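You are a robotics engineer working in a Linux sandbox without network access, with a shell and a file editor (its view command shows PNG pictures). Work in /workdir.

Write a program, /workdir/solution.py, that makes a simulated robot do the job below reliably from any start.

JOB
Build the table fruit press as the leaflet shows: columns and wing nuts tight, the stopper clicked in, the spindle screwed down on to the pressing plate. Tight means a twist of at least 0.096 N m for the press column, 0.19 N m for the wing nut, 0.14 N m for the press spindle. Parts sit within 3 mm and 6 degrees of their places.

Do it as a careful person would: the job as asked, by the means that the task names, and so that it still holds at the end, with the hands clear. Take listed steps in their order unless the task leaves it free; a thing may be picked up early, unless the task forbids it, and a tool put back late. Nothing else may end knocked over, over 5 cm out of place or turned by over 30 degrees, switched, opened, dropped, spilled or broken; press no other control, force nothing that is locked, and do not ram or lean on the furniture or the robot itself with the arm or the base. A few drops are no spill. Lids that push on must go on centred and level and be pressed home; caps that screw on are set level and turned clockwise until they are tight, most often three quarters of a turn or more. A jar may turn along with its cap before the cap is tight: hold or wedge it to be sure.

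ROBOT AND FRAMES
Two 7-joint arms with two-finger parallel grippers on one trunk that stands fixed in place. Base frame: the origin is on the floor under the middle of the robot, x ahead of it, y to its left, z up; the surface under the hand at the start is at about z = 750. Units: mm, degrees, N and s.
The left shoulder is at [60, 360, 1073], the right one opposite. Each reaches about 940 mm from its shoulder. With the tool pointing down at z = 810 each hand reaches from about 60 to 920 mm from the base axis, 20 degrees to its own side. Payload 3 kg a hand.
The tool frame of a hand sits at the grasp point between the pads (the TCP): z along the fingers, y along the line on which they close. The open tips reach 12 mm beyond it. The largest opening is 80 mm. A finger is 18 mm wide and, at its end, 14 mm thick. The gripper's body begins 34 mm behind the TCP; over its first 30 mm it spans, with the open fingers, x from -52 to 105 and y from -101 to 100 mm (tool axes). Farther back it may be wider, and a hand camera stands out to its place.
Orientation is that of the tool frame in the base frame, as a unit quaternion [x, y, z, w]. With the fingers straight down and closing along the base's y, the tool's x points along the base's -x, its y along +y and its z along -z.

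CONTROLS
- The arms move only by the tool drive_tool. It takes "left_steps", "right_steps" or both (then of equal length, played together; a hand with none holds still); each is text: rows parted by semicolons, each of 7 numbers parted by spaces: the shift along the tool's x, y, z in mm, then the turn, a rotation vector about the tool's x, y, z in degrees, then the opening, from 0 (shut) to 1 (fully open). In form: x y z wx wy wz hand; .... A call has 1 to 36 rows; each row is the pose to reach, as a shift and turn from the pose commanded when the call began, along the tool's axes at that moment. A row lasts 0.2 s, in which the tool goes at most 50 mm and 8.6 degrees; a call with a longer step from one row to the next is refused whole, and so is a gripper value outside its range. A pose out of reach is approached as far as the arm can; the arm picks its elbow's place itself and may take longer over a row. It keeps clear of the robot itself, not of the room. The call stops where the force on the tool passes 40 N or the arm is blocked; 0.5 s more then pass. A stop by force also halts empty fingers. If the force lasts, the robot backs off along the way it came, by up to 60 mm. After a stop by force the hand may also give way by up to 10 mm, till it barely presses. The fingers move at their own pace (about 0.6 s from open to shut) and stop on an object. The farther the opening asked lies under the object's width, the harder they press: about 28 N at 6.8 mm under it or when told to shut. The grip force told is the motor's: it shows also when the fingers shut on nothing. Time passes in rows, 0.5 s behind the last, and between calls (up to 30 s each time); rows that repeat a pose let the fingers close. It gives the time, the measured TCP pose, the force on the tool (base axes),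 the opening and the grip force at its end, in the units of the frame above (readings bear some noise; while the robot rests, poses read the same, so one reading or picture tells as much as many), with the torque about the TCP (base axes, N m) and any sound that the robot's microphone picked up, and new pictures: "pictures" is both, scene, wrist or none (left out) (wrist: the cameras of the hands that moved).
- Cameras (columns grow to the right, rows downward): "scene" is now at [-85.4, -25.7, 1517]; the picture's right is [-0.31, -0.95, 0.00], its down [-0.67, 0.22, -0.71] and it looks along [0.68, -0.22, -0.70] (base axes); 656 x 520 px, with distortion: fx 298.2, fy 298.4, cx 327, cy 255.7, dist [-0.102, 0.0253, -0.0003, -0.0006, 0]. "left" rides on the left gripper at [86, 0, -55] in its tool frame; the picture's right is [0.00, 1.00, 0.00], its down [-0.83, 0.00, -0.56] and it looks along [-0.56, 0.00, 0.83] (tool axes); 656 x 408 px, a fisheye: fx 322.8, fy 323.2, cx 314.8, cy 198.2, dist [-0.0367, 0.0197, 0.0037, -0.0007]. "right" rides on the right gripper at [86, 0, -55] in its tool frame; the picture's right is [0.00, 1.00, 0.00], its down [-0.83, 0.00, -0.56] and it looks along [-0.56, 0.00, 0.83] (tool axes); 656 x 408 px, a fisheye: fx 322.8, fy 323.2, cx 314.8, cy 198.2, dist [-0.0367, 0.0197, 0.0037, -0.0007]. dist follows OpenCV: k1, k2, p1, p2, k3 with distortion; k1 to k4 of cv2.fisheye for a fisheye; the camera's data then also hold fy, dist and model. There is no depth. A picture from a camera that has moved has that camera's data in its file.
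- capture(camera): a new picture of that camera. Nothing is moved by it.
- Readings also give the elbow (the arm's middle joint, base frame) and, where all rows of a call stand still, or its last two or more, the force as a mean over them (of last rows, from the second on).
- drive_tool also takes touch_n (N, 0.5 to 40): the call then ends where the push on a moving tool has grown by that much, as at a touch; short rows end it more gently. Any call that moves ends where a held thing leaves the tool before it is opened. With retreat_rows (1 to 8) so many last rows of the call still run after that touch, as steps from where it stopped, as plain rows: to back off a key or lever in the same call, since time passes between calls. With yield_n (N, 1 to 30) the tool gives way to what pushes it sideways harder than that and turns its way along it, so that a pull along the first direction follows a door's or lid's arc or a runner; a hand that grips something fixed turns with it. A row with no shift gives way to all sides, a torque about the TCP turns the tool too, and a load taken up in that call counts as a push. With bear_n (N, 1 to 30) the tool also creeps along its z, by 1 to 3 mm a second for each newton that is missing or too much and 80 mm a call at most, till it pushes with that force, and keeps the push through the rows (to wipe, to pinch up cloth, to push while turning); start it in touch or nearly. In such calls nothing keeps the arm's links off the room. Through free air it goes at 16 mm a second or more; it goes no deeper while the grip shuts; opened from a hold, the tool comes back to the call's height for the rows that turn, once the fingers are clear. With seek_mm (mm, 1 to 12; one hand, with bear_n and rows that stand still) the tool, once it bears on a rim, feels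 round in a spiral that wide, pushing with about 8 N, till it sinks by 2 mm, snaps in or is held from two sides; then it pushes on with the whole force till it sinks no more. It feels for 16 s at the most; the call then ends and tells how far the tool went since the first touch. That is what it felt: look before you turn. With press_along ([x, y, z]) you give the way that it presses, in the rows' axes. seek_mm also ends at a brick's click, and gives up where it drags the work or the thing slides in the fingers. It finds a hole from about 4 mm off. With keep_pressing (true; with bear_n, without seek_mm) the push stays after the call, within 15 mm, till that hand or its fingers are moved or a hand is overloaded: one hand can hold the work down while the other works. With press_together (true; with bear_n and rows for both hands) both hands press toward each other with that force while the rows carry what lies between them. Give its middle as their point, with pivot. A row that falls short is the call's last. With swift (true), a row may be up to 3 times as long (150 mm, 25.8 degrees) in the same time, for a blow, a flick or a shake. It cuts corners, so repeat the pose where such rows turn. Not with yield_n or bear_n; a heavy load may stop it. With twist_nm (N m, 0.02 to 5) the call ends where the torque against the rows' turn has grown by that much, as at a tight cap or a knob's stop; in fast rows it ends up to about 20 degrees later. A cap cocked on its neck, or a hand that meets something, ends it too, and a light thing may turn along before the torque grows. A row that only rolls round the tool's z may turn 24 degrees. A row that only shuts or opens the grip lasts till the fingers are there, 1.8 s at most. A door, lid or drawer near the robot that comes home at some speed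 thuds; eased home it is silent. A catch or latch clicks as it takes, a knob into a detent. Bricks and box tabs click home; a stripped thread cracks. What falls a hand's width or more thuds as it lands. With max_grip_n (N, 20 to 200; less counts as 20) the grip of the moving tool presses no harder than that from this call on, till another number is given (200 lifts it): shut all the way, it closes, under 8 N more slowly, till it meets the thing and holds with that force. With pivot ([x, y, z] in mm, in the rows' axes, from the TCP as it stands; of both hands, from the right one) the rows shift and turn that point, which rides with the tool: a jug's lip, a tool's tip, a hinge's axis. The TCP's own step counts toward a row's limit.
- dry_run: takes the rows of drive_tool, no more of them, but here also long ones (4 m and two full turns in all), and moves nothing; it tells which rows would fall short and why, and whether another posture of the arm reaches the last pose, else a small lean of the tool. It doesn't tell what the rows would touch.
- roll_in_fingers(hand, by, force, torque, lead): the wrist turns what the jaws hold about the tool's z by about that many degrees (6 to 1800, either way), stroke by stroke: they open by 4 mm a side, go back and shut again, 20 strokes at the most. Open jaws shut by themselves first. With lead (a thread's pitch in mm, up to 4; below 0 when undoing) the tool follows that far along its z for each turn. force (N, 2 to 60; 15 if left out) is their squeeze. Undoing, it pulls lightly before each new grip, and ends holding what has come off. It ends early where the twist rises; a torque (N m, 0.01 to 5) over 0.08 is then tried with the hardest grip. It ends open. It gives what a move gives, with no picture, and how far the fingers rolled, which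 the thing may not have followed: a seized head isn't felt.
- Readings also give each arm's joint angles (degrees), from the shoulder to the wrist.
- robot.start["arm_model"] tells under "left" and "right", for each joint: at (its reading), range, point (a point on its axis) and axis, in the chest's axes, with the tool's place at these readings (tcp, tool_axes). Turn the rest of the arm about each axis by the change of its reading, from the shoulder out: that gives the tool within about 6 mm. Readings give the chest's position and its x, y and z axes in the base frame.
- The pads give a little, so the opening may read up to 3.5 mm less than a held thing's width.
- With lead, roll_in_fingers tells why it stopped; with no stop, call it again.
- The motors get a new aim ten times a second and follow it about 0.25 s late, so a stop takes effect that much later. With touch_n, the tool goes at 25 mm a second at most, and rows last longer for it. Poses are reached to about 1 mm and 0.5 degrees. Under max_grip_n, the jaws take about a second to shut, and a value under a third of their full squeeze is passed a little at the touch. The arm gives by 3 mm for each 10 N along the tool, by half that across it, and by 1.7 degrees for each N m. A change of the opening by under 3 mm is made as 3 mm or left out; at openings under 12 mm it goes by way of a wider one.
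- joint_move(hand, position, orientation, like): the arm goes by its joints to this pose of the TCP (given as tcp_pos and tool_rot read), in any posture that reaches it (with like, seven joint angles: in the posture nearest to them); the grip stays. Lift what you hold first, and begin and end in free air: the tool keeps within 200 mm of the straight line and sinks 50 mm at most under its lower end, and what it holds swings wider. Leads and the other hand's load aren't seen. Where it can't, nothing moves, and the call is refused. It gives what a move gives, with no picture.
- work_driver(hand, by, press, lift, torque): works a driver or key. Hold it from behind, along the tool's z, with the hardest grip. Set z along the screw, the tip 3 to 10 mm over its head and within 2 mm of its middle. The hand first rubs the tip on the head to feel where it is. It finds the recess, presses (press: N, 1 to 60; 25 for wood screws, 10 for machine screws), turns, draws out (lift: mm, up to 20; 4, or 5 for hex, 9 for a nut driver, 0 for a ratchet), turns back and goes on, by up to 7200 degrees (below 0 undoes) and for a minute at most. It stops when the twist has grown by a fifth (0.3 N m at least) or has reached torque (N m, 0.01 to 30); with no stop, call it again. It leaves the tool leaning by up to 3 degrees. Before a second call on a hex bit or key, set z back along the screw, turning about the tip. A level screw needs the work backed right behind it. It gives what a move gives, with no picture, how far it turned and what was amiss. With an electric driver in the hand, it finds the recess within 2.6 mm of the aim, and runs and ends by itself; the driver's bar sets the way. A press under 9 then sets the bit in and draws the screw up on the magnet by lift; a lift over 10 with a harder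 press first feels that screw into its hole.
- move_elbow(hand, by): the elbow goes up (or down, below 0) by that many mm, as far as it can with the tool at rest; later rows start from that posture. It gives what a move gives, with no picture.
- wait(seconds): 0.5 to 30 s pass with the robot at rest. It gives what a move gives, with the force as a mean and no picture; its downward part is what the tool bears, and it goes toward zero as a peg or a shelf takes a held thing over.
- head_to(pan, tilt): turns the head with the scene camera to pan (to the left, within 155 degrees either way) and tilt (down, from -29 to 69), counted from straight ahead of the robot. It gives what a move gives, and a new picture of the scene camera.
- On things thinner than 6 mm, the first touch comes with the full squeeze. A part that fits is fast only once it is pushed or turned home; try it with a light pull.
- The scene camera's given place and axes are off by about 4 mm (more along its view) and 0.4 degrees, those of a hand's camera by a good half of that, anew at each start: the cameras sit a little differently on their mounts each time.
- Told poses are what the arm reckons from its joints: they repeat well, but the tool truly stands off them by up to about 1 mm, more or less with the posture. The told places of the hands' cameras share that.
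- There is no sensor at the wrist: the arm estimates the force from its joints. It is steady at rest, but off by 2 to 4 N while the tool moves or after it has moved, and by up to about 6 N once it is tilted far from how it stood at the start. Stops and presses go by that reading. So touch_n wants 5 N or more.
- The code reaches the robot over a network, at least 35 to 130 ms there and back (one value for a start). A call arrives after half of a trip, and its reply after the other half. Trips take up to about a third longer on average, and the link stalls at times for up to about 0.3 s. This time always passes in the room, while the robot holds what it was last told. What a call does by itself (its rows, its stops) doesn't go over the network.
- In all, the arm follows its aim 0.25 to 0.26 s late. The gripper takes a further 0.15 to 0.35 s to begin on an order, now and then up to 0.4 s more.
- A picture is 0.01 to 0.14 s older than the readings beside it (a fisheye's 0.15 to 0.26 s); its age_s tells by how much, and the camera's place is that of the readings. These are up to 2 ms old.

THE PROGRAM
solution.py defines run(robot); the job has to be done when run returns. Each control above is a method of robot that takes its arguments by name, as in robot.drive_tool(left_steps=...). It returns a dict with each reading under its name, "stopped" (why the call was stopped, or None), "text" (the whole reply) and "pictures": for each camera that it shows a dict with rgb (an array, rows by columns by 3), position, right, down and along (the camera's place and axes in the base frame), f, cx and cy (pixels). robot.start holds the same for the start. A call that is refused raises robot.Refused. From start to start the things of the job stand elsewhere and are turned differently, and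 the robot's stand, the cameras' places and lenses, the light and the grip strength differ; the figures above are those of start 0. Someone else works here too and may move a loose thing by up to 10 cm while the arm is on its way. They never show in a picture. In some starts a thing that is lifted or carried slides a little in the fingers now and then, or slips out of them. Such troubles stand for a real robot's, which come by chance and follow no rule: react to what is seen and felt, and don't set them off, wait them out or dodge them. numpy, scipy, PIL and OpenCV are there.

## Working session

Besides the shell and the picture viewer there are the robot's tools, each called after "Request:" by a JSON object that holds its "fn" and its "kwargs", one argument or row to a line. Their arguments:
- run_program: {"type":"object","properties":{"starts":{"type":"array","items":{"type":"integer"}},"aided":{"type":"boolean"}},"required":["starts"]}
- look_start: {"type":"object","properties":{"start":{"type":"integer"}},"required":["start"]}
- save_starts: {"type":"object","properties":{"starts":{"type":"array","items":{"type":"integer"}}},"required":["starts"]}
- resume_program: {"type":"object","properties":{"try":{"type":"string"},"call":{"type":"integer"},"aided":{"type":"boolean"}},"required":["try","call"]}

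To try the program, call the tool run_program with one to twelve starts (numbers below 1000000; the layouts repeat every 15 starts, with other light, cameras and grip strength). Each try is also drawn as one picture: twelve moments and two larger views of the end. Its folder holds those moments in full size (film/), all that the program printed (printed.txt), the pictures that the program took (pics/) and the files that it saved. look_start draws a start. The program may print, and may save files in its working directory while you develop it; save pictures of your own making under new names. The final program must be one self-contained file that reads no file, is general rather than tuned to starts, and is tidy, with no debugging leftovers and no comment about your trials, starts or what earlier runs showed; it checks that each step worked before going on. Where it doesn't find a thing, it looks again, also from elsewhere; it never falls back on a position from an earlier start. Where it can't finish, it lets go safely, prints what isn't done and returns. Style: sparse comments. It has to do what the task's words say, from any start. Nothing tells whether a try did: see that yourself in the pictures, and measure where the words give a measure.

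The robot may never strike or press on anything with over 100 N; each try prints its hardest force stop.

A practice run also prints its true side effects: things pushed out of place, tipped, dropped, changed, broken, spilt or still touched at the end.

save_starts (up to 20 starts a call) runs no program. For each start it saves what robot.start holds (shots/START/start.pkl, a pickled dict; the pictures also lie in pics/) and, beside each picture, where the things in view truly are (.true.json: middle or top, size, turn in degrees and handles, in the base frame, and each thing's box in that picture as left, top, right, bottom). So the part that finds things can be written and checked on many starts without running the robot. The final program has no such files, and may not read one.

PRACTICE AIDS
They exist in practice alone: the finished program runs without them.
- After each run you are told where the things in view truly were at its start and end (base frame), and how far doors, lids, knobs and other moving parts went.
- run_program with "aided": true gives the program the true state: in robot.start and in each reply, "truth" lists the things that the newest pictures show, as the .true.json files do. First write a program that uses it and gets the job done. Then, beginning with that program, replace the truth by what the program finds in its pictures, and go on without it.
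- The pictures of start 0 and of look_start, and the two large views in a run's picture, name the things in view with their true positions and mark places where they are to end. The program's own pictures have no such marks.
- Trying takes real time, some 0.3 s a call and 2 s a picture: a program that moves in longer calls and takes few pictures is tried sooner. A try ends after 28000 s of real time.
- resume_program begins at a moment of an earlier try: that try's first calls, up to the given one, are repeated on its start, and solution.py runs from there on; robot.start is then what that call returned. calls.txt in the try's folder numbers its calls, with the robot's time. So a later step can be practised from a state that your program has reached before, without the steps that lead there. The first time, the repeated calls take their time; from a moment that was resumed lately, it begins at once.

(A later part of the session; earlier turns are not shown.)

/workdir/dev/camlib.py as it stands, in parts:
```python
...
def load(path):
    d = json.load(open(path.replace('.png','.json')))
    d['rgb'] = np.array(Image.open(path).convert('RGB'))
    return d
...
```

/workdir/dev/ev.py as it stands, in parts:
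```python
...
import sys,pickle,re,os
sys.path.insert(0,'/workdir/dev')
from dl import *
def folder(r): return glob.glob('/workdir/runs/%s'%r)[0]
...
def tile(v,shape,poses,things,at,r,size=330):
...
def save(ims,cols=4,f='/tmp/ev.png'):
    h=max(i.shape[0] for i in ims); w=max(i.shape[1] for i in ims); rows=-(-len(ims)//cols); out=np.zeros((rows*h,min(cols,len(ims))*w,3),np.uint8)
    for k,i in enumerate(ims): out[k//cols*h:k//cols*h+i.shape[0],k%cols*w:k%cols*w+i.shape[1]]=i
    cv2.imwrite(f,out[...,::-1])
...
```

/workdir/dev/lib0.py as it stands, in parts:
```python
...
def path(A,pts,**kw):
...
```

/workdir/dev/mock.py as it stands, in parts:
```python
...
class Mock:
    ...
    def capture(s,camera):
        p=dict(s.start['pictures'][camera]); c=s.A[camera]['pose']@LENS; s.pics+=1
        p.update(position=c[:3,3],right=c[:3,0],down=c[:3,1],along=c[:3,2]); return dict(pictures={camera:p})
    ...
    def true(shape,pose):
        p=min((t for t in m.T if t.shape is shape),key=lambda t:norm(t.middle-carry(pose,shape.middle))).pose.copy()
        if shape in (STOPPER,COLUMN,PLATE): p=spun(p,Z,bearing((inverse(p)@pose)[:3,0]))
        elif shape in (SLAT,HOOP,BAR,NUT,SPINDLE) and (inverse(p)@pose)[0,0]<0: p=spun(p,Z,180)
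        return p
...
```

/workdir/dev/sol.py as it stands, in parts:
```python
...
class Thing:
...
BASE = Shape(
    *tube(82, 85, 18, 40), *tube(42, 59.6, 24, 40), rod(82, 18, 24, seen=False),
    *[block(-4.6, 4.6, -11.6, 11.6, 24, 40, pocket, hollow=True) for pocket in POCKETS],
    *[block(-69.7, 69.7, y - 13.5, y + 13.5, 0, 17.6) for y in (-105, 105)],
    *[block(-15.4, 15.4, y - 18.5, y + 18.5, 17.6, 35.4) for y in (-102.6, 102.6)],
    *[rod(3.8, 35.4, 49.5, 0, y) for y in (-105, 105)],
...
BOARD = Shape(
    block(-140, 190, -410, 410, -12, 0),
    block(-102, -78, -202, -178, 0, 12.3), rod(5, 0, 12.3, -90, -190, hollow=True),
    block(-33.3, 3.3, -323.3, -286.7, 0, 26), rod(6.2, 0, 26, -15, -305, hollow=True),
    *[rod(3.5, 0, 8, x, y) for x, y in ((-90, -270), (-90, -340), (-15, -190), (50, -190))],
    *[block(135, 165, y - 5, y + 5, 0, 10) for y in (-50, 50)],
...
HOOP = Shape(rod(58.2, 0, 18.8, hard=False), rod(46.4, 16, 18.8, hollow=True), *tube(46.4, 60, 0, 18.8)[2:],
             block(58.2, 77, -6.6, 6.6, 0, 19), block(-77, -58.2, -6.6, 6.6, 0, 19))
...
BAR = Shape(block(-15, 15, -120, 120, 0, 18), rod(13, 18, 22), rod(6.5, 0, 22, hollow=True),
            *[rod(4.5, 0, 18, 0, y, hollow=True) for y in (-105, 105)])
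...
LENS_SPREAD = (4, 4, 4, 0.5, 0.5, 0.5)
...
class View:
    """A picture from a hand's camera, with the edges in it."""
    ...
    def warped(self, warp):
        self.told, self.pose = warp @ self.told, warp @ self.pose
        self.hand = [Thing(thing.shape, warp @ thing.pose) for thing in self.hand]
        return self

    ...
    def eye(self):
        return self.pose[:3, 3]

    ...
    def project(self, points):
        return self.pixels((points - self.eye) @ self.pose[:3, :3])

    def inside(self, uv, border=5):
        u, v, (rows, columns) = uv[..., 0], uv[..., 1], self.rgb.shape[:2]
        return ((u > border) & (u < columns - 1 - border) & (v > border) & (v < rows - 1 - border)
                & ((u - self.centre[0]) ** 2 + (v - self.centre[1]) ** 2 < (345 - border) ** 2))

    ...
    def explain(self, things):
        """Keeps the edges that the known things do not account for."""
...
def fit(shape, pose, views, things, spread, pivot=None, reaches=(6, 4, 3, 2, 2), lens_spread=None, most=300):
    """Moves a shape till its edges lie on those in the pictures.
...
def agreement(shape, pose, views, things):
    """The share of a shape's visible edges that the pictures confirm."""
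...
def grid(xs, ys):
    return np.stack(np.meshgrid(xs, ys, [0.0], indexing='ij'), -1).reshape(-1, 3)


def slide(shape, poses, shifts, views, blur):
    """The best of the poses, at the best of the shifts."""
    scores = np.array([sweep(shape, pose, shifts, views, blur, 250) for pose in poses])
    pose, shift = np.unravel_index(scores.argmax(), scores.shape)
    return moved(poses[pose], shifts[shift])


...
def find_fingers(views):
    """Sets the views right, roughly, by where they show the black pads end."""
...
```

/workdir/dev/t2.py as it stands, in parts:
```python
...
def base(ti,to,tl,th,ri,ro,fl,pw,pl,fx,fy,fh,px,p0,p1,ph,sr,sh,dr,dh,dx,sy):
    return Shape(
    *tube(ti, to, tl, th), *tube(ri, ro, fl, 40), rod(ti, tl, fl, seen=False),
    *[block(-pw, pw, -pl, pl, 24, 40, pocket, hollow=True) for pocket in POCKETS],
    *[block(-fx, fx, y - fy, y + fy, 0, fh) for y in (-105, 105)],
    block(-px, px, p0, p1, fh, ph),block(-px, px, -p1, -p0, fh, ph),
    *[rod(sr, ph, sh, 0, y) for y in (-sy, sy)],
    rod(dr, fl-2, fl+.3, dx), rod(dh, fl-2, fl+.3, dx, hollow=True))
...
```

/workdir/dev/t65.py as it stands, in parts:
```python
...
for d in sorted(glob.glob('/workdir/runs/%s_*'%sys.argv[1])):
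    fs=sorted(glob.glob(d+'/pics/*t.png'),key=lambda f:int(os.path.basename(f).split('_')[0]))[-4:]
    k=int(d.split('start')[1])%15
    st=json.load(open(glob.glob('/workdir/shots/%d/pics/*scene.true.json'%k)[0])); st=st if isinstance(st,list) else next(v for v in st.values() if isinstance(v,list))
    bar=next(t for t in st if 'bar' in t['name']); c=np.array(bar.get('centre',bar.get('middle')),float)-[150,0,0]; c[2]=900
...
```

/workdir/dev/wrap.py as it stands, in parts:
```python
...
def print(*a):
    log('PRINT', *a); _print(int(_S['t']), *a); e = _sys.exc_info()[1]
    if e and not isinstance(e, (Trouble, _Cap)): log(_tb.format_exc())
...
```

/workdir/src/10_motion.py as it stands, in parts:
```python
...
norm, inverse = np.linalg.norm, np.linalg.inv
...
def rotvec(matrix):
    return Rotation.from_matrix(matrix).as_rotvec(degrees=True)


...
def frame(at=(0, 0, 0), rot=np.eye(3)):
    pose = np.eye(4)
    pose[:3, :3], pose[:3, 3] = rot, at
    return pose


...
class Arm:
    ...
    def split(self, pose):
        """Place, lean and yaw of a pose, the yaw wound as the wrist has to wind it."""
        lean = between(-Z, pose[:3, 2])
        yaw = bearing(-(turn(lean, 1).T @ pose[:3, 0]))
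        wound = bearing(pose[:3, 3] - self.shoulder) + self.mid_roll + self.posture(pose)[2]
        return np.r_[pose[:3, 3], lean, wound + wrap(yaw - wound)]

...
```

```bash
cd /workdir && cat > dev/t66.py <<'E'
"""t66.py FOLDER : the hoop in each hand picture, from the pictures alone"""
import sys; sys.path.insert(0,'/workdir/dev')
from ev import *
d=folder(sys.argv[1]); fs=sorted([f for f in glob.glob(d+'/pics/*t.png') if not os.path.basename(f).startswith('000')],key=lambda f:int(os.path.basename(f).split('_')[0]))
k=int(d.split('start')[1])%15
st=json.load(open(glob.glob('/workdir/shots/%d/pics/*scene.true.json'%k)[0])); st=st if isinstance(st,list) else next(v for v in st.values() if isinstance(v,list))
bar=next(t for t in st if 'bar' in t['name']); c=np.array(bar.get('centre',bar.get('middle')),float)-[150,0,0]; c[2]=762
vs=[View(camlib.load(f),np.eye(4),79.9) for f in fs[:4]]
find_fingers(vs)
for v in vs: v.explain([])
pose=slide(BASE,[frame(c)],grid(*[np.arange(-12,13,2)]*2),vs,3)
sp=(10,10,8,.01,.01,5)
pose=fit(BASE,pose,vs,[],sp,pose,(8,6,4),None,500); base=fit(BASE,pose,vs,[],sp,pose,(4,3,3,2,2),LENS_SPREAD,500)
lens={'right':inverse(vs[0].told)@vs[0].pose}; print('base',base[:3,3])
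ls=[View(camlib.load(f),np.eye(4),79.9) for f in fs if 'left' in f][:5]; find_fingers(ls)
seen=fit(BOARD,base,ls,[Thing(BASE,base)],(.5,.5,.3,.01,.01,.1),base,(6,4,3,2,2),LENS_SPREAD,800)
lens['left']=inverse(ls[0].told)@ls[0].pose; warp=base@inverse(seen)
seat=base@frame((0,0,93)); ims=[]
for f in fs:
    n=int(os.path.basename(f).split('_')[0]); side='left' if 'left' in f else 'right'
    if n<int(sys.argv[2]): continue
    v=View(camlib.load(f),lens[side],40)
    if side=='left': v.warped(warp)
    if not v.inside(v.project(seat[:3,3]),20) or norm(v.eye-seat[:3,3])>300: continue
    th=[Thing(BASE,base)]+([Thing(BAR,base@frame((0,0,133)))] if n>int(sys.argv[3]) else [])
    v.explain(th)
    p=slide(HOOP,[seat],grid(*[np.arange(-7,7.1,.5)]*2),[v],.8)
    p=fit(HOOP,p,[v],th,(3,3,.3,1,1,2),None,(4,3,2,2))
    print(n,side,(p-seat)[:3,3],rotvec(p[:3,:3]),'%.2f'%agreement(HOOP,p,[v],th))
    im=tile(v,HOOP,[(seat,(255,0,0)),(p,(0,255,255))],th,seat[:3,3],90,400); cv2.putText(im,'%d'%n,(5,20),0,.7,(0,255,0),2); ims.append(im)
save(ims[:12],4)
E
python3 dev/t66.py 036_start604 595 645
```

```text
base [ 629.96 -210.83  761.45]
595 left [ 0.07 -6.19  0.05] [0.13 0.02 0.19] 0.12
602 left [-0.55 -0.22  0.19] [0.37 0.27 0.3 ] 0.33
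622 right [ 0.83 -1.86  0.04] [-0.27 -0.72 -0.72] 0.23
625 right [-0.29 -0.22 -0.01] [0.11 0.76 0.14] 0.32
631 right [-0.23 -0.63  0.33] [-0.07 -0.17 -0.16] 0.36
642 right [ 0.69 -0.51  0.14] [ 0.42  0.08 -0.53] 0.25
644 right [ 0.22 -1.05  0.05] [ 0.21  0.39 -0.09] 0.27
650 right [ 1.   -0.82  0.07] [0.35 0.35 0.02] 0.32
689 right [-1.55 -2.11  0.06] [0.48 0.44 0.03] 0.38
736 right [-0.39 -0.68  0.09] [ 0.78  0.34 -0.13] 0.42
825 right [-0.26 -2.31  0.08] [-0.8   0.02  0.65] 0.37
884 right [-0.52 -1.32  0.17] [ 0.77 -0.7  -0.41] 0.32
919 right [-5.95 -1.58  0.05] [ 0.55 -0.26  0.17] 0.21
929 right [-5.33 -1.93  0.1 ] [0.19 0.14 0.59] 0.43
932 right [-5.26 -2.27  0.2 ] [-0.22 -0.46  1.16] 0.40
```

```bash
cd /workdir && sed -n 795,882p runs/036_start604/calls.txt | tr '\n' ';' | sed 's/ s drive_tool/ d/g'; python3 - <<'E'
import cv2,numpy as np,json
d='runs/036_start604/pics/'
fs=['851_right','854_right','858_right','867_right','877_right','884_right','919_right','922_right','925_right']
ims=[]
for f in fs:
    im=cv2.imread(d+f+'.png'); cv2.putText(im,f,(5,20),0,.7,(0,255,0),2); ims.append(im); j=json.load(open(d+f+'.json')); print(f,j['position'],j['along'])
cv2.imwrite('/tmp/a.png',np.vstack([np.hstack(ims[i:i+3]) for i in (0,3,6)]))
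E
```

```text
795 1098.4 s capture;796 1099.3 d;797 1100.6 d;798 1102.0 d;799 1103.3 d;800 1103.4 s dry_run;801 1105.2 d;802 1105.2 s capture;803 1105.4 s dry_run;804 1107.5 d;805 1107.6 s capture;806 1109.3 s dry_run;807 1109.4 s dry_run;808 1112.4 d;809 1112.4 s capture;810 1113.3 d;811 1115.0 d;812 1116.2 d;813 1116.9 d;814 1119.7 d;815 1120.6 d;816 1120.7 s dry_run;817 1125.3 d;818 1125.3 s capture;819 1126.2 d;820 1128.4 d;821 1129.5 d;822 1130.9 d;823 1132.2 d;824 1132.4 s dry_run;825 1132.5 s dry_run;826 1135.6 d;827 1135.7 s capture;828 1136.5 d;829 1138.3 d;830 1139.7 d;831 1140.6 d;832 1140.7 s dry_run;833 1144.5 d;834 1144.5 s capture;835 1145.5 d;836 1146.7 d;837 1165.5 d;838 1167.0 d;839 1169.5 d;840 1172.5 d;841 1175.8 d;842 1177.7 d;843 1180.8 d;844 1183.9 d;845 1185.8 d;846 1188.9 d;847 1192.3 d;848 1194.1 d;849 1197.1 d;850 1200.2 d;851 1202.1 d;852 1205.0 d;853 1208.2 d;854 1210.6 d;855 1213.5 d;856 1217.5 d;857 1218.6 d;858 1220.4 d;859 1223.4 d;860 1227.3 d;861 1228.5 d;862 1230.3 d;863 1233.3 d;864 1237.2 d;865 1238.5 d;866 1239.8 d;867 1241.2 d;868 1241.2 s capture;869 1241.5 s dry_run;870 1243.6 d;871 1243.6 s capture;872 1243.8 s dry_run;873 1246.7 d;874 1246.8 s capture;875 1246.9 s dry_run;876 1249.2 d;877 1249.3 s capture;878 1249.5 s dry_run;879 1252.4 d;880 1252.5 s capture;881 1255.6 s dry_run;882 1258.6 d;851_right [655.1, -668.7, 943.0] [0.1435, 0.5425, -0.8277]
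854_right [587.4, -503.8, 942.7] [0.4868, -0.2835, -0.8261]
858_right [684.9, -679.1, 820.3] [-0.0122, 0.8739, -0.486]
867_right [620.3, -525.8, 946.3] [-0.1679, 0.4029, -0.8997]
877_right [541.3, -558.4, 928.6] [0.4822, 0.2783, -0.8307]
884_right [586.7, -286.8, 1056.6] [0.2805, 0.4849, -0.8284]
919_right [554.5, -253.6, 1049.0] [0.4892, 0.2628, -0.8317]
922_right [441.3, -259.6, 1156.6] [0.5474, 0.1298, -0.8268]
925_right [823.9, -215.5, 1155.9] [-0.5653, 0.0053, -0.8248]
```

View /tmp/a.png

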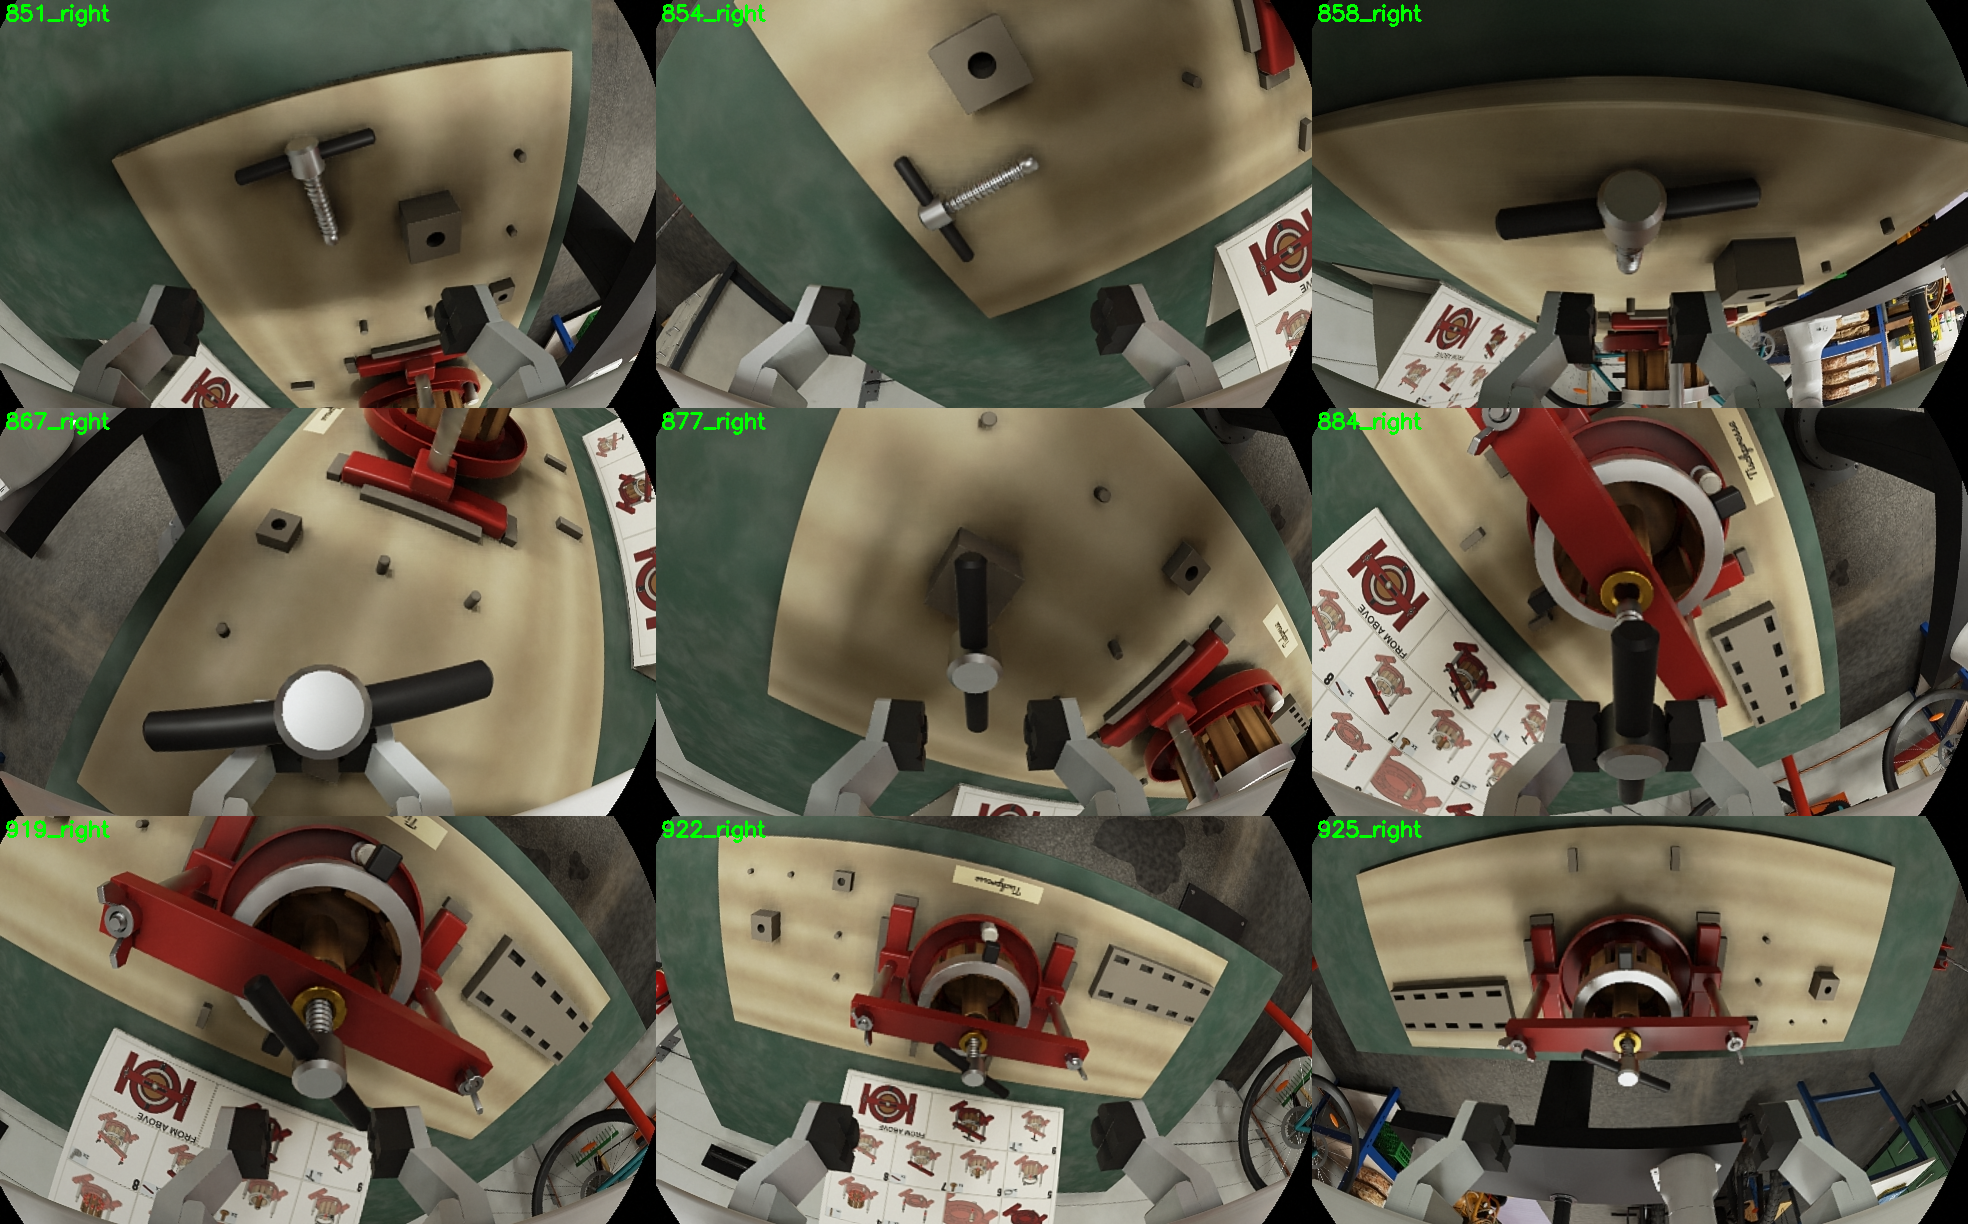

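```bash
cd /workdir && cat > solution.py <<'E'
def run(robot):
    print(robot.start['text'][:1500])
    r = robot.capture(camera='right')
    for t in r.get('truth') or []:
        if 'slat' not in t['name']: print({k: v for k, v in t.items() if k != 'box'})
E
```

```text
(no output)
```

Request:
{"fn": "resume_program", "kwargs": {
  "try": "036_start604",
  "call": 837,
  "aided": true
}}

```text
start 604: the program ran to its end; ended at 1166 s after 1 calls; force stops 0; side effects: tp spindle is still touched; picture: runs/037_start604/film.png
truly, at the start (base frame, mm): basket slat middle [552.0, 162.0, 808.0], turned 0.0 degrees; basket slat middle [552.0, 116.0, 808.0], turned 0.0 degrees; basket slat middle [552.0, 70.0, 808.0], turned 0.0 degrees; basket slat middle [552.0, 24.0, 808.0], turned 0.0 degrees; basket slat middle [552.0, -22.0, 808.0], turned 0.0 degrees; basket slat middle [608.0, 162.0, 808.0], turned 0.0 degrees; basket slat middle [608.0, 116.0, 808.0], turned 0.0 degrees; basket slat middle [608.0, 70.0, 808.0], turned 0.0 degrees; basket slat middle [608.0, 24.0, 808.0], turned 0.0 degrees; basket slat middle [608.0, -22.0, 808.0], turned 0.0 degrees; basket hoop middle [802.0, 165.0, 769.0], turned -39.0 degrees; pressing plate middle [720.0, -584.0, 811.0], turned 60.0 degrees; cross bar middle [780.0, -210.0, 783.0], turned -90.0 degrees; drain stopper middle [512.0, -139.0, 770.0], turned -137.0 degrees; press column middle [615.0, -400.0, 825.0], turned -90.0 degrees; press column middle [680.0, -400.0, 825.0], turned -90.0 degrees
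truly, at the end (base frame, mm): basket slat middle [579.0, -211.0, 829.0], turned 0.0 degrees; basket slat middle [670.0, -182.0, 829.0], turned 36.0 degrees; basket slat middle [670.0, -240.0, 829.0], turned -36.0 degrees; basket slat middle [645.0, -164.0, 829.0], turned -108.0 degrees; basket slat middle [614.0, -258.0, 829.0], turned 72.0 degrees; basket slat middle [589.0, -181.0, 829.0], turned -36.0 degrees; basket slat middle [679.0, -211.0, 829.0], turned 0.0 degrees; basket slat middle [589.0, -241.0, 829.0], turned -144.0 degrees; basket slat middle [644.0, -259.0, 829.0], turned -72.0 degrees; basket slat middle [614.0, -164.0, 829.0], turned 108.0 degrees; basket hoop middle [629.0, -212.0, 865.0], turned -90.0 degrees; pressing plate middle [630.0, -210.0, 836.0], turned 91.0 degrees; cross bar middle [630.0, -212.0, 907.0], turned -90.0 degrees; drain stopper middle [559.0, -211.0, 799.0], turned -78.0 degrees; press column middle [629.0, -316.0, 862.0], turned -90.0 degrees; press column middle [629.0, -106.0, 862.0], turned -75.0 degrees
time: 1165.5
left_tcp_pos: [379.1, 540.2, 1100.1]
left_tool_rot: [0.001, 1.0, 0.001, 0.002]
left_ft_force: [0.2, -0.9, 2.2]
left_mean force: [0.31, -1.55, 2.59]
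left_ft_torque: [0.15, -0.08, 0.05]
left_finger_gap: 25.5
left_gripper_force: 0.0
left_joint angles: [-27.9, -34.0, -1.3, 147.0, -0.8, 66.7, -28.8]
left_elbow: [-37.1, 311.2, 1381.2]
right_tcp_pos: [629.4, -211.9, 972.5]
right_tool_rot: [-0.493, 0.87, -0.005, -0.003]
right_ft_force: [16.1, 0.6, 5.0]
right_mean force: [3.25, 1.07, 5.72]
right_ft_torque: [-0.19, 0.05, 0.14]
right_finger_gap: 19.9
right_gripper_force: 38.7
right_joint angles: [3.8, 13.5, 11.4, 116.4, -4.2, 50.7, -41.5]
right_elbow: [210.9, -334.0, 1361.1]
right joints allow a turn about the tool's z of: [160.0, -170.0]
the right tool went since the first touch: [-1.2, 0.0, 0.3]
chest position: [0.3, 0.0, 1073.0]
chest axes: [[1.0, 0.0, -0.0003], [0.0, 1.0, -0.0001], [0.0003, 0.0001, 1.0]]
head pan, tilt: [-12.3, 45.2]
hardest press of base, trunk or arm so far: 46 N
stops so far: 3
{'name': 'basket hoop', 'centre': [629.0, -212.0, 865.0], 'size': [121.0, 156.0, 19.0], 'yaw': -90.0, 'tilt': 0, 'foot_top_z': [855.0, 875.0]}
{'name': 'pressing plate', 'centre': [630.0, -210.0, 836.0], 'size': [81.0, 81.0, 99.0], 'yaw': 91.0, 'tilt': 0, 'foot_top_z': [786.0, 885.0]}
{'name': 'cross bar', 'centre': [630.0, -212.0, 907.0], 'size': [240.0, 30.0, 22.0], 'yaw': -90.0, 'tilt': 0, 'foot_top_z': [896.0, 919.0]}
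{'name': 'drain stopper', 'centre': [559.0, -211.0, 799.0], 'size': [18.0, 18.0, 39.0], 'yaw': -78.0, 'tilt': 0, 'foot_top_z': [779.0, 818.0]}
{'name': 'press column', 'centre': [629.0, -316.0, 862.0], 'size': [16.0, 16.0, 127.0], 'yaw': -90.0, 'tilt': 0, 'foot_top_z': [798.0, 926.0]}
{'name': 'press column', 'centre': [629.0, -106.0, 862.0], 'size': [16.0, 16.0, 127.0], 'yaw': -75.0, 'tilt': 0, 'foot_top_z': [798.0, 926.0]}
```

```bash
cd /workdir && cp dev/sol.py solution.py
```

```text
(no output)
```

```bash
cd /workdir && grep -l "hardest press" runs/*/log.txt | wc -l; ls runs/*/log.txt | wc -l; for f in runs/03[35]*/log.txt; do echo $f $(grep -o "hardest press[^/]*" $f | uniq | tr '\n' ';'); done; grep -h -B1 -m1 "hardest press" runs/03[35]*/log.txt | cut -c1-260 | head -40
```

```text
2
145
runs/033_start403/log.txt
runs/033_start405/log.txt
runs/033_start408/log.txt
runs/033_start500/log.txt
runs/033_start501/log.txt
runs/033_start502/log.txt
runs/033_start504/log.txt
runs/033_start506/log.txt
runs/033_start507/log.txt
runs/033_start509/log.txt
runs/033_start511/log.txt
runs/033_start512/log.txt
runs/035_start510/log.txt
runs/035_start513/log.txt
runs/035_start514/log.txt
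runs/035_start515/log.txt
runs/035_start517/log.txt
runs/035_start518/log.txt
runs/035_start520/log.txt
runs/035_start521/log.txt
runs/035_start522/log.txt
runs/035_start523/log.txt
runs/035_start525/log.txt
runs/035_start530/log.txt
```

```bash
cd /workdir && grep -h -B2 -A3 "seek/bear" runs/03[0-5]*/log.txt | grep -v "\.capture" | cut -c1-200 | head -120; grep -c "seek/bear" runs/03[0-5]*/log.txt | tr '\n' ' '
```

```text
 632  882.0   .l enter/align n1 [680.5  94.3 940.7] L0 Y-75 g16.1 F [-0. -2. -1.] T-0.13 q [2, 32, 24, 95, -15, 55, -42]   
 633  883.3   .l enter/feel n4 [680.6  94.7 935.6] L0 Y-75 g16.1 F [-1. -2. -2.] T-0.13 q [2, 32, 24, 96, -15, 54, -42] stopped in row 4 (left hand): the force on the tool changed by as much as was as
 634  888.0   .l seek/bear n4 [679.8  94.8 932.3] L0 Y-75 g16.1 F [ 0. -1. -1.] T-0.03 q [2, 32, 24, 96, -15, 53, -42] stopped in row 4 (left hand): it sank and bears again, or is held from two sides;
 634  888.0 < enter True left 0.1
 634  888.0 > screw nut
 635  889.3   .l screw/stroke n4 [680.3  94.5 932.3] L0 Y-158 g16.1 F [ 4. -2. -2.] T-0.04 q [-8, 36, 37, 96, -25, 56, -120]   
--
 627  874.4   .r enter/align n1 [ 617.6 -519.   836.6] L60 Y-68 g10.9 F [-0.  3.  1.] T0.14 q [-16, 54, -16, 76, 44, 105, 24]   
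 628  875.5   .r enter/feel n8 [ 617.2 -518.9  833.7] L60 Y-68 g10.9 F [0. 2. 2.] T0.22 q [-16, 55, -16, 76, 44, 105, 24] stopped in row 3 (right hand): the force on the tool changed by as much as was
 629  881.1   .r seek/bear n4 [ 617.3 -521.3  811.9] L60 Y-68 g10.9 F [-1.  2.  3.] T0.06 q [-17, 57, -15, 74, 44, 104, 23] stopped in row 4 (right hand): it sank and bears again, or is held from two 
 630  882.2   .r enter/feel n2 [ 617.3 -521.4  811.9] L60 Y-68 g10.9 F [-2.  1.  3.] T0.05 q [-17, 57, -15, 74, 44, 104, 23] stopped in row 2 (right hand): the force on the tool changed by as much as 
 630  882.2 < enter True left 2.5
 631  883.6   .r let_go/fingers n2 [ 617.3 -521.4  811.9] L60 Y-68 g23.9 F [-1.  2.  3.] T0.05 q [-17, 57, -15, 74, 44, 104, 23]   
--
 707 1204.4   .r enter/align n1 [ 718.  -470.2  836.1] L60 Y-82 g11.0 F [ 2. -0. -1.] T-0.19 q [-27, 60, 7, 67, 42, 91, 45]   
 708 1205.6   .r enter/feel n8 [ 717.7 -470.6  833.2] L60 Y-82 g11.0 F [ 1. -1. -0.] T-0.09 q [-27, 60, 7, 66, 42, 90, 45] stopped in row 3 (right hand): the force on the tool changed by as much as wa
 709 1209.7   .r seek/bear n4 [ 717.1 -471.2  812.3] L60 Y-82 g11.0 F [ 2. -1. -1.] T0.04 q [-27, 63, 7, 65, 42, 90, 44] stopped in row 4 (right hand): it sank and bears again, or is held from two sid
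 710 1210.9   .r enter/feel n2 [ 717.1 -471.3  812.3] L60 Y-82 g11.0 F [ 3. -1. -2.] T0.05 q [-27, 63, 7, 65, 42, 90, 44] stopped in row 2 (right hand): the force on the tool changed by as much as was
 710 1210.9 < enter True left 2.5
 711 1212.2   .r let_go/fingers n2 [ 717.1 -471.3  812.3] L60 Y-82 g24.1 F [ 2. -1. -2.] T0.04 q [-27, 63, 7, 65, 42, 90, 44]   
--
 724 1227.6   .r enter/align n1 [ 730.3 -162.   994.7] L0 Y61 g20.0 F [ 0. -0.  0.] T-0.19 q [4, 31, 15, 86, -9, 63, -39]   
 725 1229.0   .r enter/feel n7 [ 730.8 -162.4  990.7] L0 Y61 g20.0 F [ 1. -1.  0.] T-0.04 q [4, 31, 15, 86, -9, 63, -39] stopped in row 4 (right hand): the force on the tool changed by as much as was 
 726 1235.2   .r seek/bear n4 [ 732.1 -158.2  973.4] L0 Y61 g20.0 F [-2. -1.  1.] T-0.28 q [4, 33, 15, 87, -9, 60, -38] stopped in row 4 (right hand): it sank and bears again, or is held from two side
 726 1235.2 < enter True left 0.7
 726 1235.2 > screw spindle
 727 1236.5   .r screw/fingers n2 [ 732.1 -158.2  973.4] L0 Y61 g31.9 F [-1. -1.  2.] T-0.28 q [4, 33, 15, 87, -9, 60, -38]   
--
 589  836.7   .r enter/align n1 [629.6  -3.5 940.4] L0 Y-15 g15.9 F [-1. -2.  1.] T-0.01 q [30, 29, 2, 97, -1, 53, 48]   
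 590  838.2   .r enter/feel n4 [630.8  -4.  936.8] L0 Y-15 g15.9 F [ 0. -0. -1.] T-0.10 q [30, 29, 2, 97, -1, 53, 48] stopped in row 4 (right hand): the force on the tool changed by as much as was ask
 591  844.0   .r seek/bear n4 [630.9  -4.6 931.8] L0 Y-15 g15.9 F [ 2. -1.  2.] T-0.05 q [30, 29, 2, 97, -1, 52, 47] stopped in row 4 (right hand): it sank and bears again, or is held from two sides; 
 591  844.0 < enter True left -0.2
 591  844.0 > screw nut
 592  845.4   .r screw/fingers n2 [632.   -4.7 931.6] L0 Y-15 g50.9 F [ 2. -0.  0.] T-0.02 q [30, 30, 2, 97, -1, 52, 47]   
--
 662  981.1   .r enter/align n1 [ 622.5 -416.2  837.4] L60 Y-30 g10.9 F [ 0.  0. -0.] T0.06 q [-10, 61, -3, 61, 18, 115, 15]   
 663  982.3   .r enter/feel n8 [ 622.7 -416.4  835. ] L60 Y-30 g10.9 F [-0. -1.  1.] T0.03 q [-10, 61, -3, 61, 18, 115, 15] stopped in row 3 (right hand): the force on the tool changed by as much as w
 664  988.0   .r seek/bear n4 [ 622.6 -418.7  812.8] L60 Y-30 g10.9 F [ 1. -0. -1.] T-0.23 q [-10, 64, -3, 59, 18, 114, 14] stopped in row 4 (right hand): it sank and bears again, or is held from two 
 665  989.2   .r enter/feel n2 [ 622.7 -418.8  812.8] L60 Y-30 g10.9 F [ 0.  0. -1.] T-0.21 q [-10, 64, -3, 59, 18, 114, 14] stopped in row 2 (right hand): the force on the tool changed by as much as 
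 665  989.2 < enter True left 2.6
 666  990.6   .r let_go/fingers n2 [ 622.7 -418.8  812.8] L60 Y-30 g23.9 F [ 0.  0. -1.] T-0.21 q [-10, 64, -3, 59, 18, 114, 14]   
--
 638  906.6   .r enter/align n1 [632.3  45.8 941.1] L0 Y0 g15.9 F [ 0. -1. -0.] T0.39 q [26, 34, 11, 88, -8, 57, 39]   
 639  907.7   .r enter/feel n4 [632.2  45.9 937.2] L0 Y0 g15.9 F [ 1.  0. -1.] T0.26 q [26, 35, 11, 88, -8, 56, 39] stopped in row 3 (right hand): the force on the tool changed by as much as was asked
 640  913.4   .r seek/bear n4 [631.   45.4 932.4] L0 Y-0 g15.9 F [-1. -1.  2.] T0.27 q [26, 35, 11, 88, -7, 56, 40] stopped in row 4 (right hand): it sank and bears again, or is held from two sides; t
 640  913.4 < enter True left -0.4
 640  913.4 > screw nut
 641  914.8   .r wind_back/fingers n2 [630.9  45.4 932.3] L0 Y-0 g50.8 F [ 0. -0.  0.] T0.26 q [26, 35, 11, 88, -7, 56, 40]   
--
 728 1070.3   .r enter/align n1 [ 620.9 -366.5  836.5] L60 Y-36 g10.8 F [ 1.  0. -1.] T0.77 q [-16, 56, 8, 71, 18, 106, 25]   
 729 1071.6   .r enter/feel n8 [ 620.5 -366.2  831.9] L60 Y-36 g10.8 F [ 1. -0. -2.] T0.62 q [-15, 57, 8, 71, 18, 106, 25] stopped in row 3 (right hand): the force on the tool changed by as much as wa
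 730 1077.1   .r seek/bear n4 [ 620.5 -368.1  809.8] L60 Y-36 g10.8 F [-0.  0.  0.] T0.72 q [-15, 59, 8, 70, 17, 105, 24] stopped in row 4 (right hand): it sank and bears again, or is held from two si
 730 1077.1 < enter True left 0.9
 731 1078.5   .r let_go/fingers n2 [ 620.4 -368.1  809.8] L60 Y-36 g23.9 F [-0.  0.  0.] T0.71 q [-15, 59, 8, 70, 17, 105, 24]   
 732 1079.8   .r let_go/back_off n4 [ 644.4 -386.5  827.1] L60 Y-36 g23.9 F [ 0. -1. -0.] T0.42 q [-16, 64, 8, 57, 17, 112, 25]   
--
 581  811.0   .r enter/align n1 [628.9 -55.6 940.6] L0 Y-16 g15.8 F [ 2. -0. -0.] T0.00 q [23, 24, 5, 104, -3, 51, 45]   
 582  812.3   .r enter/feel n4 [628.7 -55.2 936.6] L0 Y-16 g15.8 F [ 1. -1. -0.] T0.11 q [23, 25, 5, 104, -3, 50, 45] stopped in row 4 (right hand): the force on the tool changed by as much as was ask
 583  818.0   .r seek/bear n4 [627.9 -54.6 932.1] L0 Y-16 g15.8 F [-1. -1.  2.] T-0.01 q [22, 25, 5, 104, -2, 50, 45] stopped in row 4 (right hand): it sank and bears again, or is held from two sides;
 583  818.0 < enter True left -0.3
 583  818.0 > screw nut
 584  819.4   .r screw/fingers n2 [627.9 -54.6 932. ] L0 Y-16 g50.9 F [ 1. -0.  0.] T0.01 q [22, 25, 5, 104, -2, 50, 45]   
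--
 798 1162.5   .r enter/align n1 [630.5 -62.1 994. ] L0 Y75 g19.5 F [ 0. -0. -0.] T0.23 q [42, 21, -16, 102, 7, 57, -52]   
 799 1163.7   .r enter/feel n7 [631.1 -61.4 991.9] L0 Y75 g19.2 F [ 0.  1. -1.] T0.21 q [42, 21, -16, 102, 7, 56, -52] stopped in row 3 (right hand): the force on the tool changed by as much as was as
 800 1169.5   .r seek/bear n4 [630.6 -59.4 974.2] L1 Y75 g19.2 F [-1. -0. -0.] T0.18 q [41, 22, -15, 103, 7, 54, -52] stopped in row 4 (right hand): it sank and bears again, or is held from two sides;
 801 1170.8   .r enter/feel n2 [630.7 -59.4 974.2] L1 Y75 g19.2 F [-1. -1.  0.] T0.18 q [41, 22, -15, 103, 7, 54, -52] stopped in row 2 (right hand): the force on the tool changed by as much as was as
 801 1170.8 < enter True left 2.0
 801 1170.8 > screw spindle
--
 680  969.6   .r enter/align n1 [ 618.2 -518.3  836.6] L60 Y-68 g11.2 F [-2. -4. -1.] T-0.09 q [-23, 54, -7, 76, 38, 102, 27]   
 681  970.8   .r enter/feel n8 [ 618.2 -518.5  834.3] L60 Y-67 g11.2 F [-2. -4. -1.] T-0.07 q [-23, 54, -7, 76, 38, 102, 27] stopped in row 3 (right hand): the force on the tool changed by as much as 
 682  975.2   .r seek/bear n4 [ 617.8 -520.5  812.5] L61 Y-68 g11.0 F [-3. -3.  0.] T-0.18 q [-23, 57, -6, 74, 38, 102, 26] stopped in row 4 (right hand): it sank and bears again, or is held from two 
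 683  976.4   .r enter/feel n2 [ 617.8 -520.8  812.5] L61 Y-68 g11.0 F [-3. -4. -0.] T-0.29 q [-23, 57, -6, 74, 38, 102, 26] stopped in row 2 (right hand): the force on the tool changed by as much as 
 683  976.4 < enter True left 2.7
 684  977.8   .r let_go/fingers n2 [ 617.8 -520.8  812.5] L61 Y-67 g23.0 F [-3. -4. -0.] T-0.28 q [-23, 57, -6, 74, 38, 102, 26]   
--
 467  610.8   .r enter/align n1 [ 629.9 -233.7  942.5] L8 Y90 g29.8 F [-2.  0. -4.] T-0.19 q [5, 14, 5, 120, 8, 44, -85]   
 468  612.0   .r enter/feel n9 [ 629.8 -232.4  938. ] L8 Y90 g29.8 F [ 0.  5. -5.] T-0.23 q [5, 15, 5, 120, 9, 43, -85] stopped in row 3 (right hand): the force on the tool changed by as much as was a
 469  631.4   .r seek/bear n4 [ 631.5 -230.8  909.6] L9 Y90 g29.8 F [-9.  1.  3.] T0.05 q [4, 18, 7, 120, 10, 40, -87]   
 469  631.4   TEXT the right tool went since the first touch: [0.9, 1.9, -0.3]
 470  632.6   .r enter/feel n2 [ 631.5 -230.9  909.6] L9 Y90 g29.8 F [-6. -0.  0.] T0.06 q [4, 18, 7, 120, 10, 40, -87] stopped in row 2 (right hand): the force on the tool changed by as much as was a
 470  632.6 < enter True left 2.0
--
 583  838.8   .r enter/align n1 [630.3 -56.6 941.9] L0 Y15 g15.8 F [ 1. -1. -1.] T-0.04 q [58, 29, -33, 103, 19, 53, 0]   
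 584  840.1   .r enter/feel n4 [629.9 -56.1 937.2] L0 Y15 g15.8 F [-0. -2. -1.] T-0.17 q [57, 29, -33, 103, 20, 53, 0] stopped in row 4 (right hand): the force on the tool changed by as much as was as
 585  846.7   .r seek/bear n4 [628.7 -55.7 932.7] L0 Y15 g15.8 F [-2. -1.  0.] T0.06 q [57, 29, -32, 103, 19, 52, 0] stopped in row 4 (right hand): it sank and bears again, or is held from two sides; 
 585  846.7 < enter True left -0.3
 585  846.7 > screw nut
 586  847.7   .r screw/stroke n2 [628.7 -55.3 932.6] L0 Y-17 g15.8 F [-2.  1. -1.] T-0.19 q [61, 31, -37, 103, 23, 53, 30]   
--
 666  983.6   .r enter/align n1 [ 733.2 -265.8  940.8] L0 Y120 g15.8 F [-1. -1.  0.] T-0.03 q [-8, 31, 19, 94, -12, 55, -105]   
 667  984.8   .r enter/feel n4 [ 733.3 -266.6  937.7] L0 Y120 g15.8 F [-3.  0. -0.] T0.03 q [-8, 32, 19, 95, -12, 54, -105] stopped in row 3 (right hand): the force on the tool changed by as much as w
 668  989.8   .r seek/bear n4 [ 730.5 -265.   932.2] L0 Y120 g15.8 F [-2.  0.  2.] T0.15 q [-8, 32, 19, 95, -13, 54, -104] stopped in row 4 (right hand): it sank and bears again, or is held from two s
 668  989.8 < enter True left -0.2
 668  989.8 > screw nut
 669  991.2   .r screw/fingers n2 [ 730.5 -265.   932.1] L0 Y120 g51.2 F [-2.  0.  2.] T0.15 q [-8, 32, 19, 96, -13, 54, -104]   
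--
 761 1171.0   .r enter/align n1 [ 717.9 -470.1  836.6] L60 Y-81 g10.9 F [-3.  0. -2.] T-0.29 q [-28, 60, 9, 66, 40, 91, 45]   
 762 1172.2   .r enter/feel n8 [ 717.5 -470.1  831.8] L60 Y-81 g10.9 F [-3. -0. -1.] T-0.05 q [-28, 61, 8, 66, 40, 91, 45] stopped in row 3 (right hand): the force on the tool changed by as much as wa
 763 1175.8   .r seek/bear n4 [ 717.1 -470.6  811.2] L60 Y-81 g10.9 F [-2.  1.  1.] T-0.16 q [-28, 64, 8, 63, 40, 90, 45] stopped in row 4 (right hand): it sank and bears again, or is held from two si
 763 1175.8 < enter True left 1.1
 764 1177.3   .r let_go/fingers n2 [ 717.1 -470.6  811.2] L60 Y-81 g23.8 F [-2.  1. -0.] T-0.17 q [-28, 64, 8, 63, 40, 91, 45]   
 765 1178.7   .r let_go/back_off n4 [ 721.7 -500.7  827.8] L60 Y-81 g23.8 F [-2.  0. -2.] T-0.23 q [-30, 66, 8, 56, 39, 95, 46]   
--
 451  600.9   .r enter/align n1 [ 632.1 -133.5  943.1] L8 Y90 g29.8 F [ 1.  0. -3.] T0.27 q [11, 19, 8, 114, 6, 44, -74]   
 452  602.0   .r enter/feel n9 [ 631.7 -133.4  937.8] L8 Y90 g29.8 F [-0.  0. -2.] T0.10 q [11, 19, 8, 114, 6, 44, -74] stopped in row 3 (right hand): the force on the tool changed by as much as was a
 453  621.1   .r seek/bear n4 [ 629.4 -131.4  910. ] L10 Y90 g29.9 F [ 2. -6.  5.] T0.26 q [9, 22, 11, 115, 8, 39, -76]   
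 453  621.1   TEXT the right tool went since the first touch: [-2.3, 2.0, -0.2]
 454  622.3   .r enter/feel n2 [ 629.4 -131.7  909.9] L10 Y90 g29.8 F [ 1.  2. -3.] T0.18 q [9, 21, 11, 115, 8, 39, -76] stopped in row 2 (right hand): the force on the tool changed by as much as was 
 454  622.3 < enter True left 3.3
--
 485  680.7   .r enter/align n1 [ 631.9 -165.1  940.4] L0 Y-15 g16.0 F [ 1. -1.  0.] T0.15 q [14, 18, 4, 114, -2, 47, 34]   
 486  681.8   .r enter/feel n4 [ 632.7 -165.5  937.2] L0 Y-15 g16.0 F [-1. -2. -2.] T0.08 q [14, 18, 4, 114, -2, 47, 34] stopped in row 3 (right hand): the force on the tool changed by as much as was 
 487  687.2   .r seek/bear n4 [ 631.1 -165.9  932.5] L0 Y-15 g16.0 F [ 1. -1.  3.] T0.12 q [14, 19, 4, 114, -2, 46, 34] stopped in row 4 (right hand): it sank and bears again, or is held from two side
 487  687.2 < enter True left 0.2
 487  687.2 > screw nut
 488  688.6   .r wind_back/fingers n2 [ 631.1 -166.   932.4] L0 Y-15 g51.0 F [ 2. -0.  2.] T0.12 q [14, 19, 4, 114, -2, 46, 34]   
--
 576  872.3   .r enter/align n1 [631.8  43.8 941.1] L0 Y180 g16.1 F [ 2.  0. -1.] T0.18 q [10, 38, 30, 88, -21, 59, -132]   
runs/030_start400/log.txt:0 runs/030_start401/log.txt:0 runs/030_start402/log.txt:0 runs/030_start403/log.txt:0 runs/030_start404/log.txt:0 runs/030_start405/log.txt:0 runs/030_start406/log.txt:0 runs/030_start407/log.txt:0 runs/030_start408/log.txt:0 runs/030_start409/log.txt:0 runs/030_start411/log.txt:0 runs/030_start425/log.txt:0 runs/031_start403/log.txt:0 runs/032_start403/log.txt:0 runs/033_start403/log.txt:1 runs/033_start405/log.txt:1 runs/033_start408/log.txt:0 runs/033_start500/log.txt:2 runs/033_start501/log.txt:2 runs/033_start502/log.txt:2 runs/033_start504/log.txt:1 runs/033_start506/log.txt:0 runs/033_start507/log.txt:1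 runs/033_start509/log.txt:0 runs/033_start511/log.txt:0 runs/033_start512/log.txt:0 runs/034_start405/log.txt:0 runs/035_start510/log.txt:1 runs/035_start513/log.txt:2 runs/035_start514/log.txt:0 runs/035_start515/log.txt:2 runs/035_start517/log.txt:5 runs/035_start518/log.txt:0 runs/035_start520/log.txt:4 runs/035_start521/log.txt:1 runs/035_start522/log.txt:2 runs/035_start523/log.txt:4 runs/035_start525/log.txt:2 runs/035_start530/log.txt:0 
```

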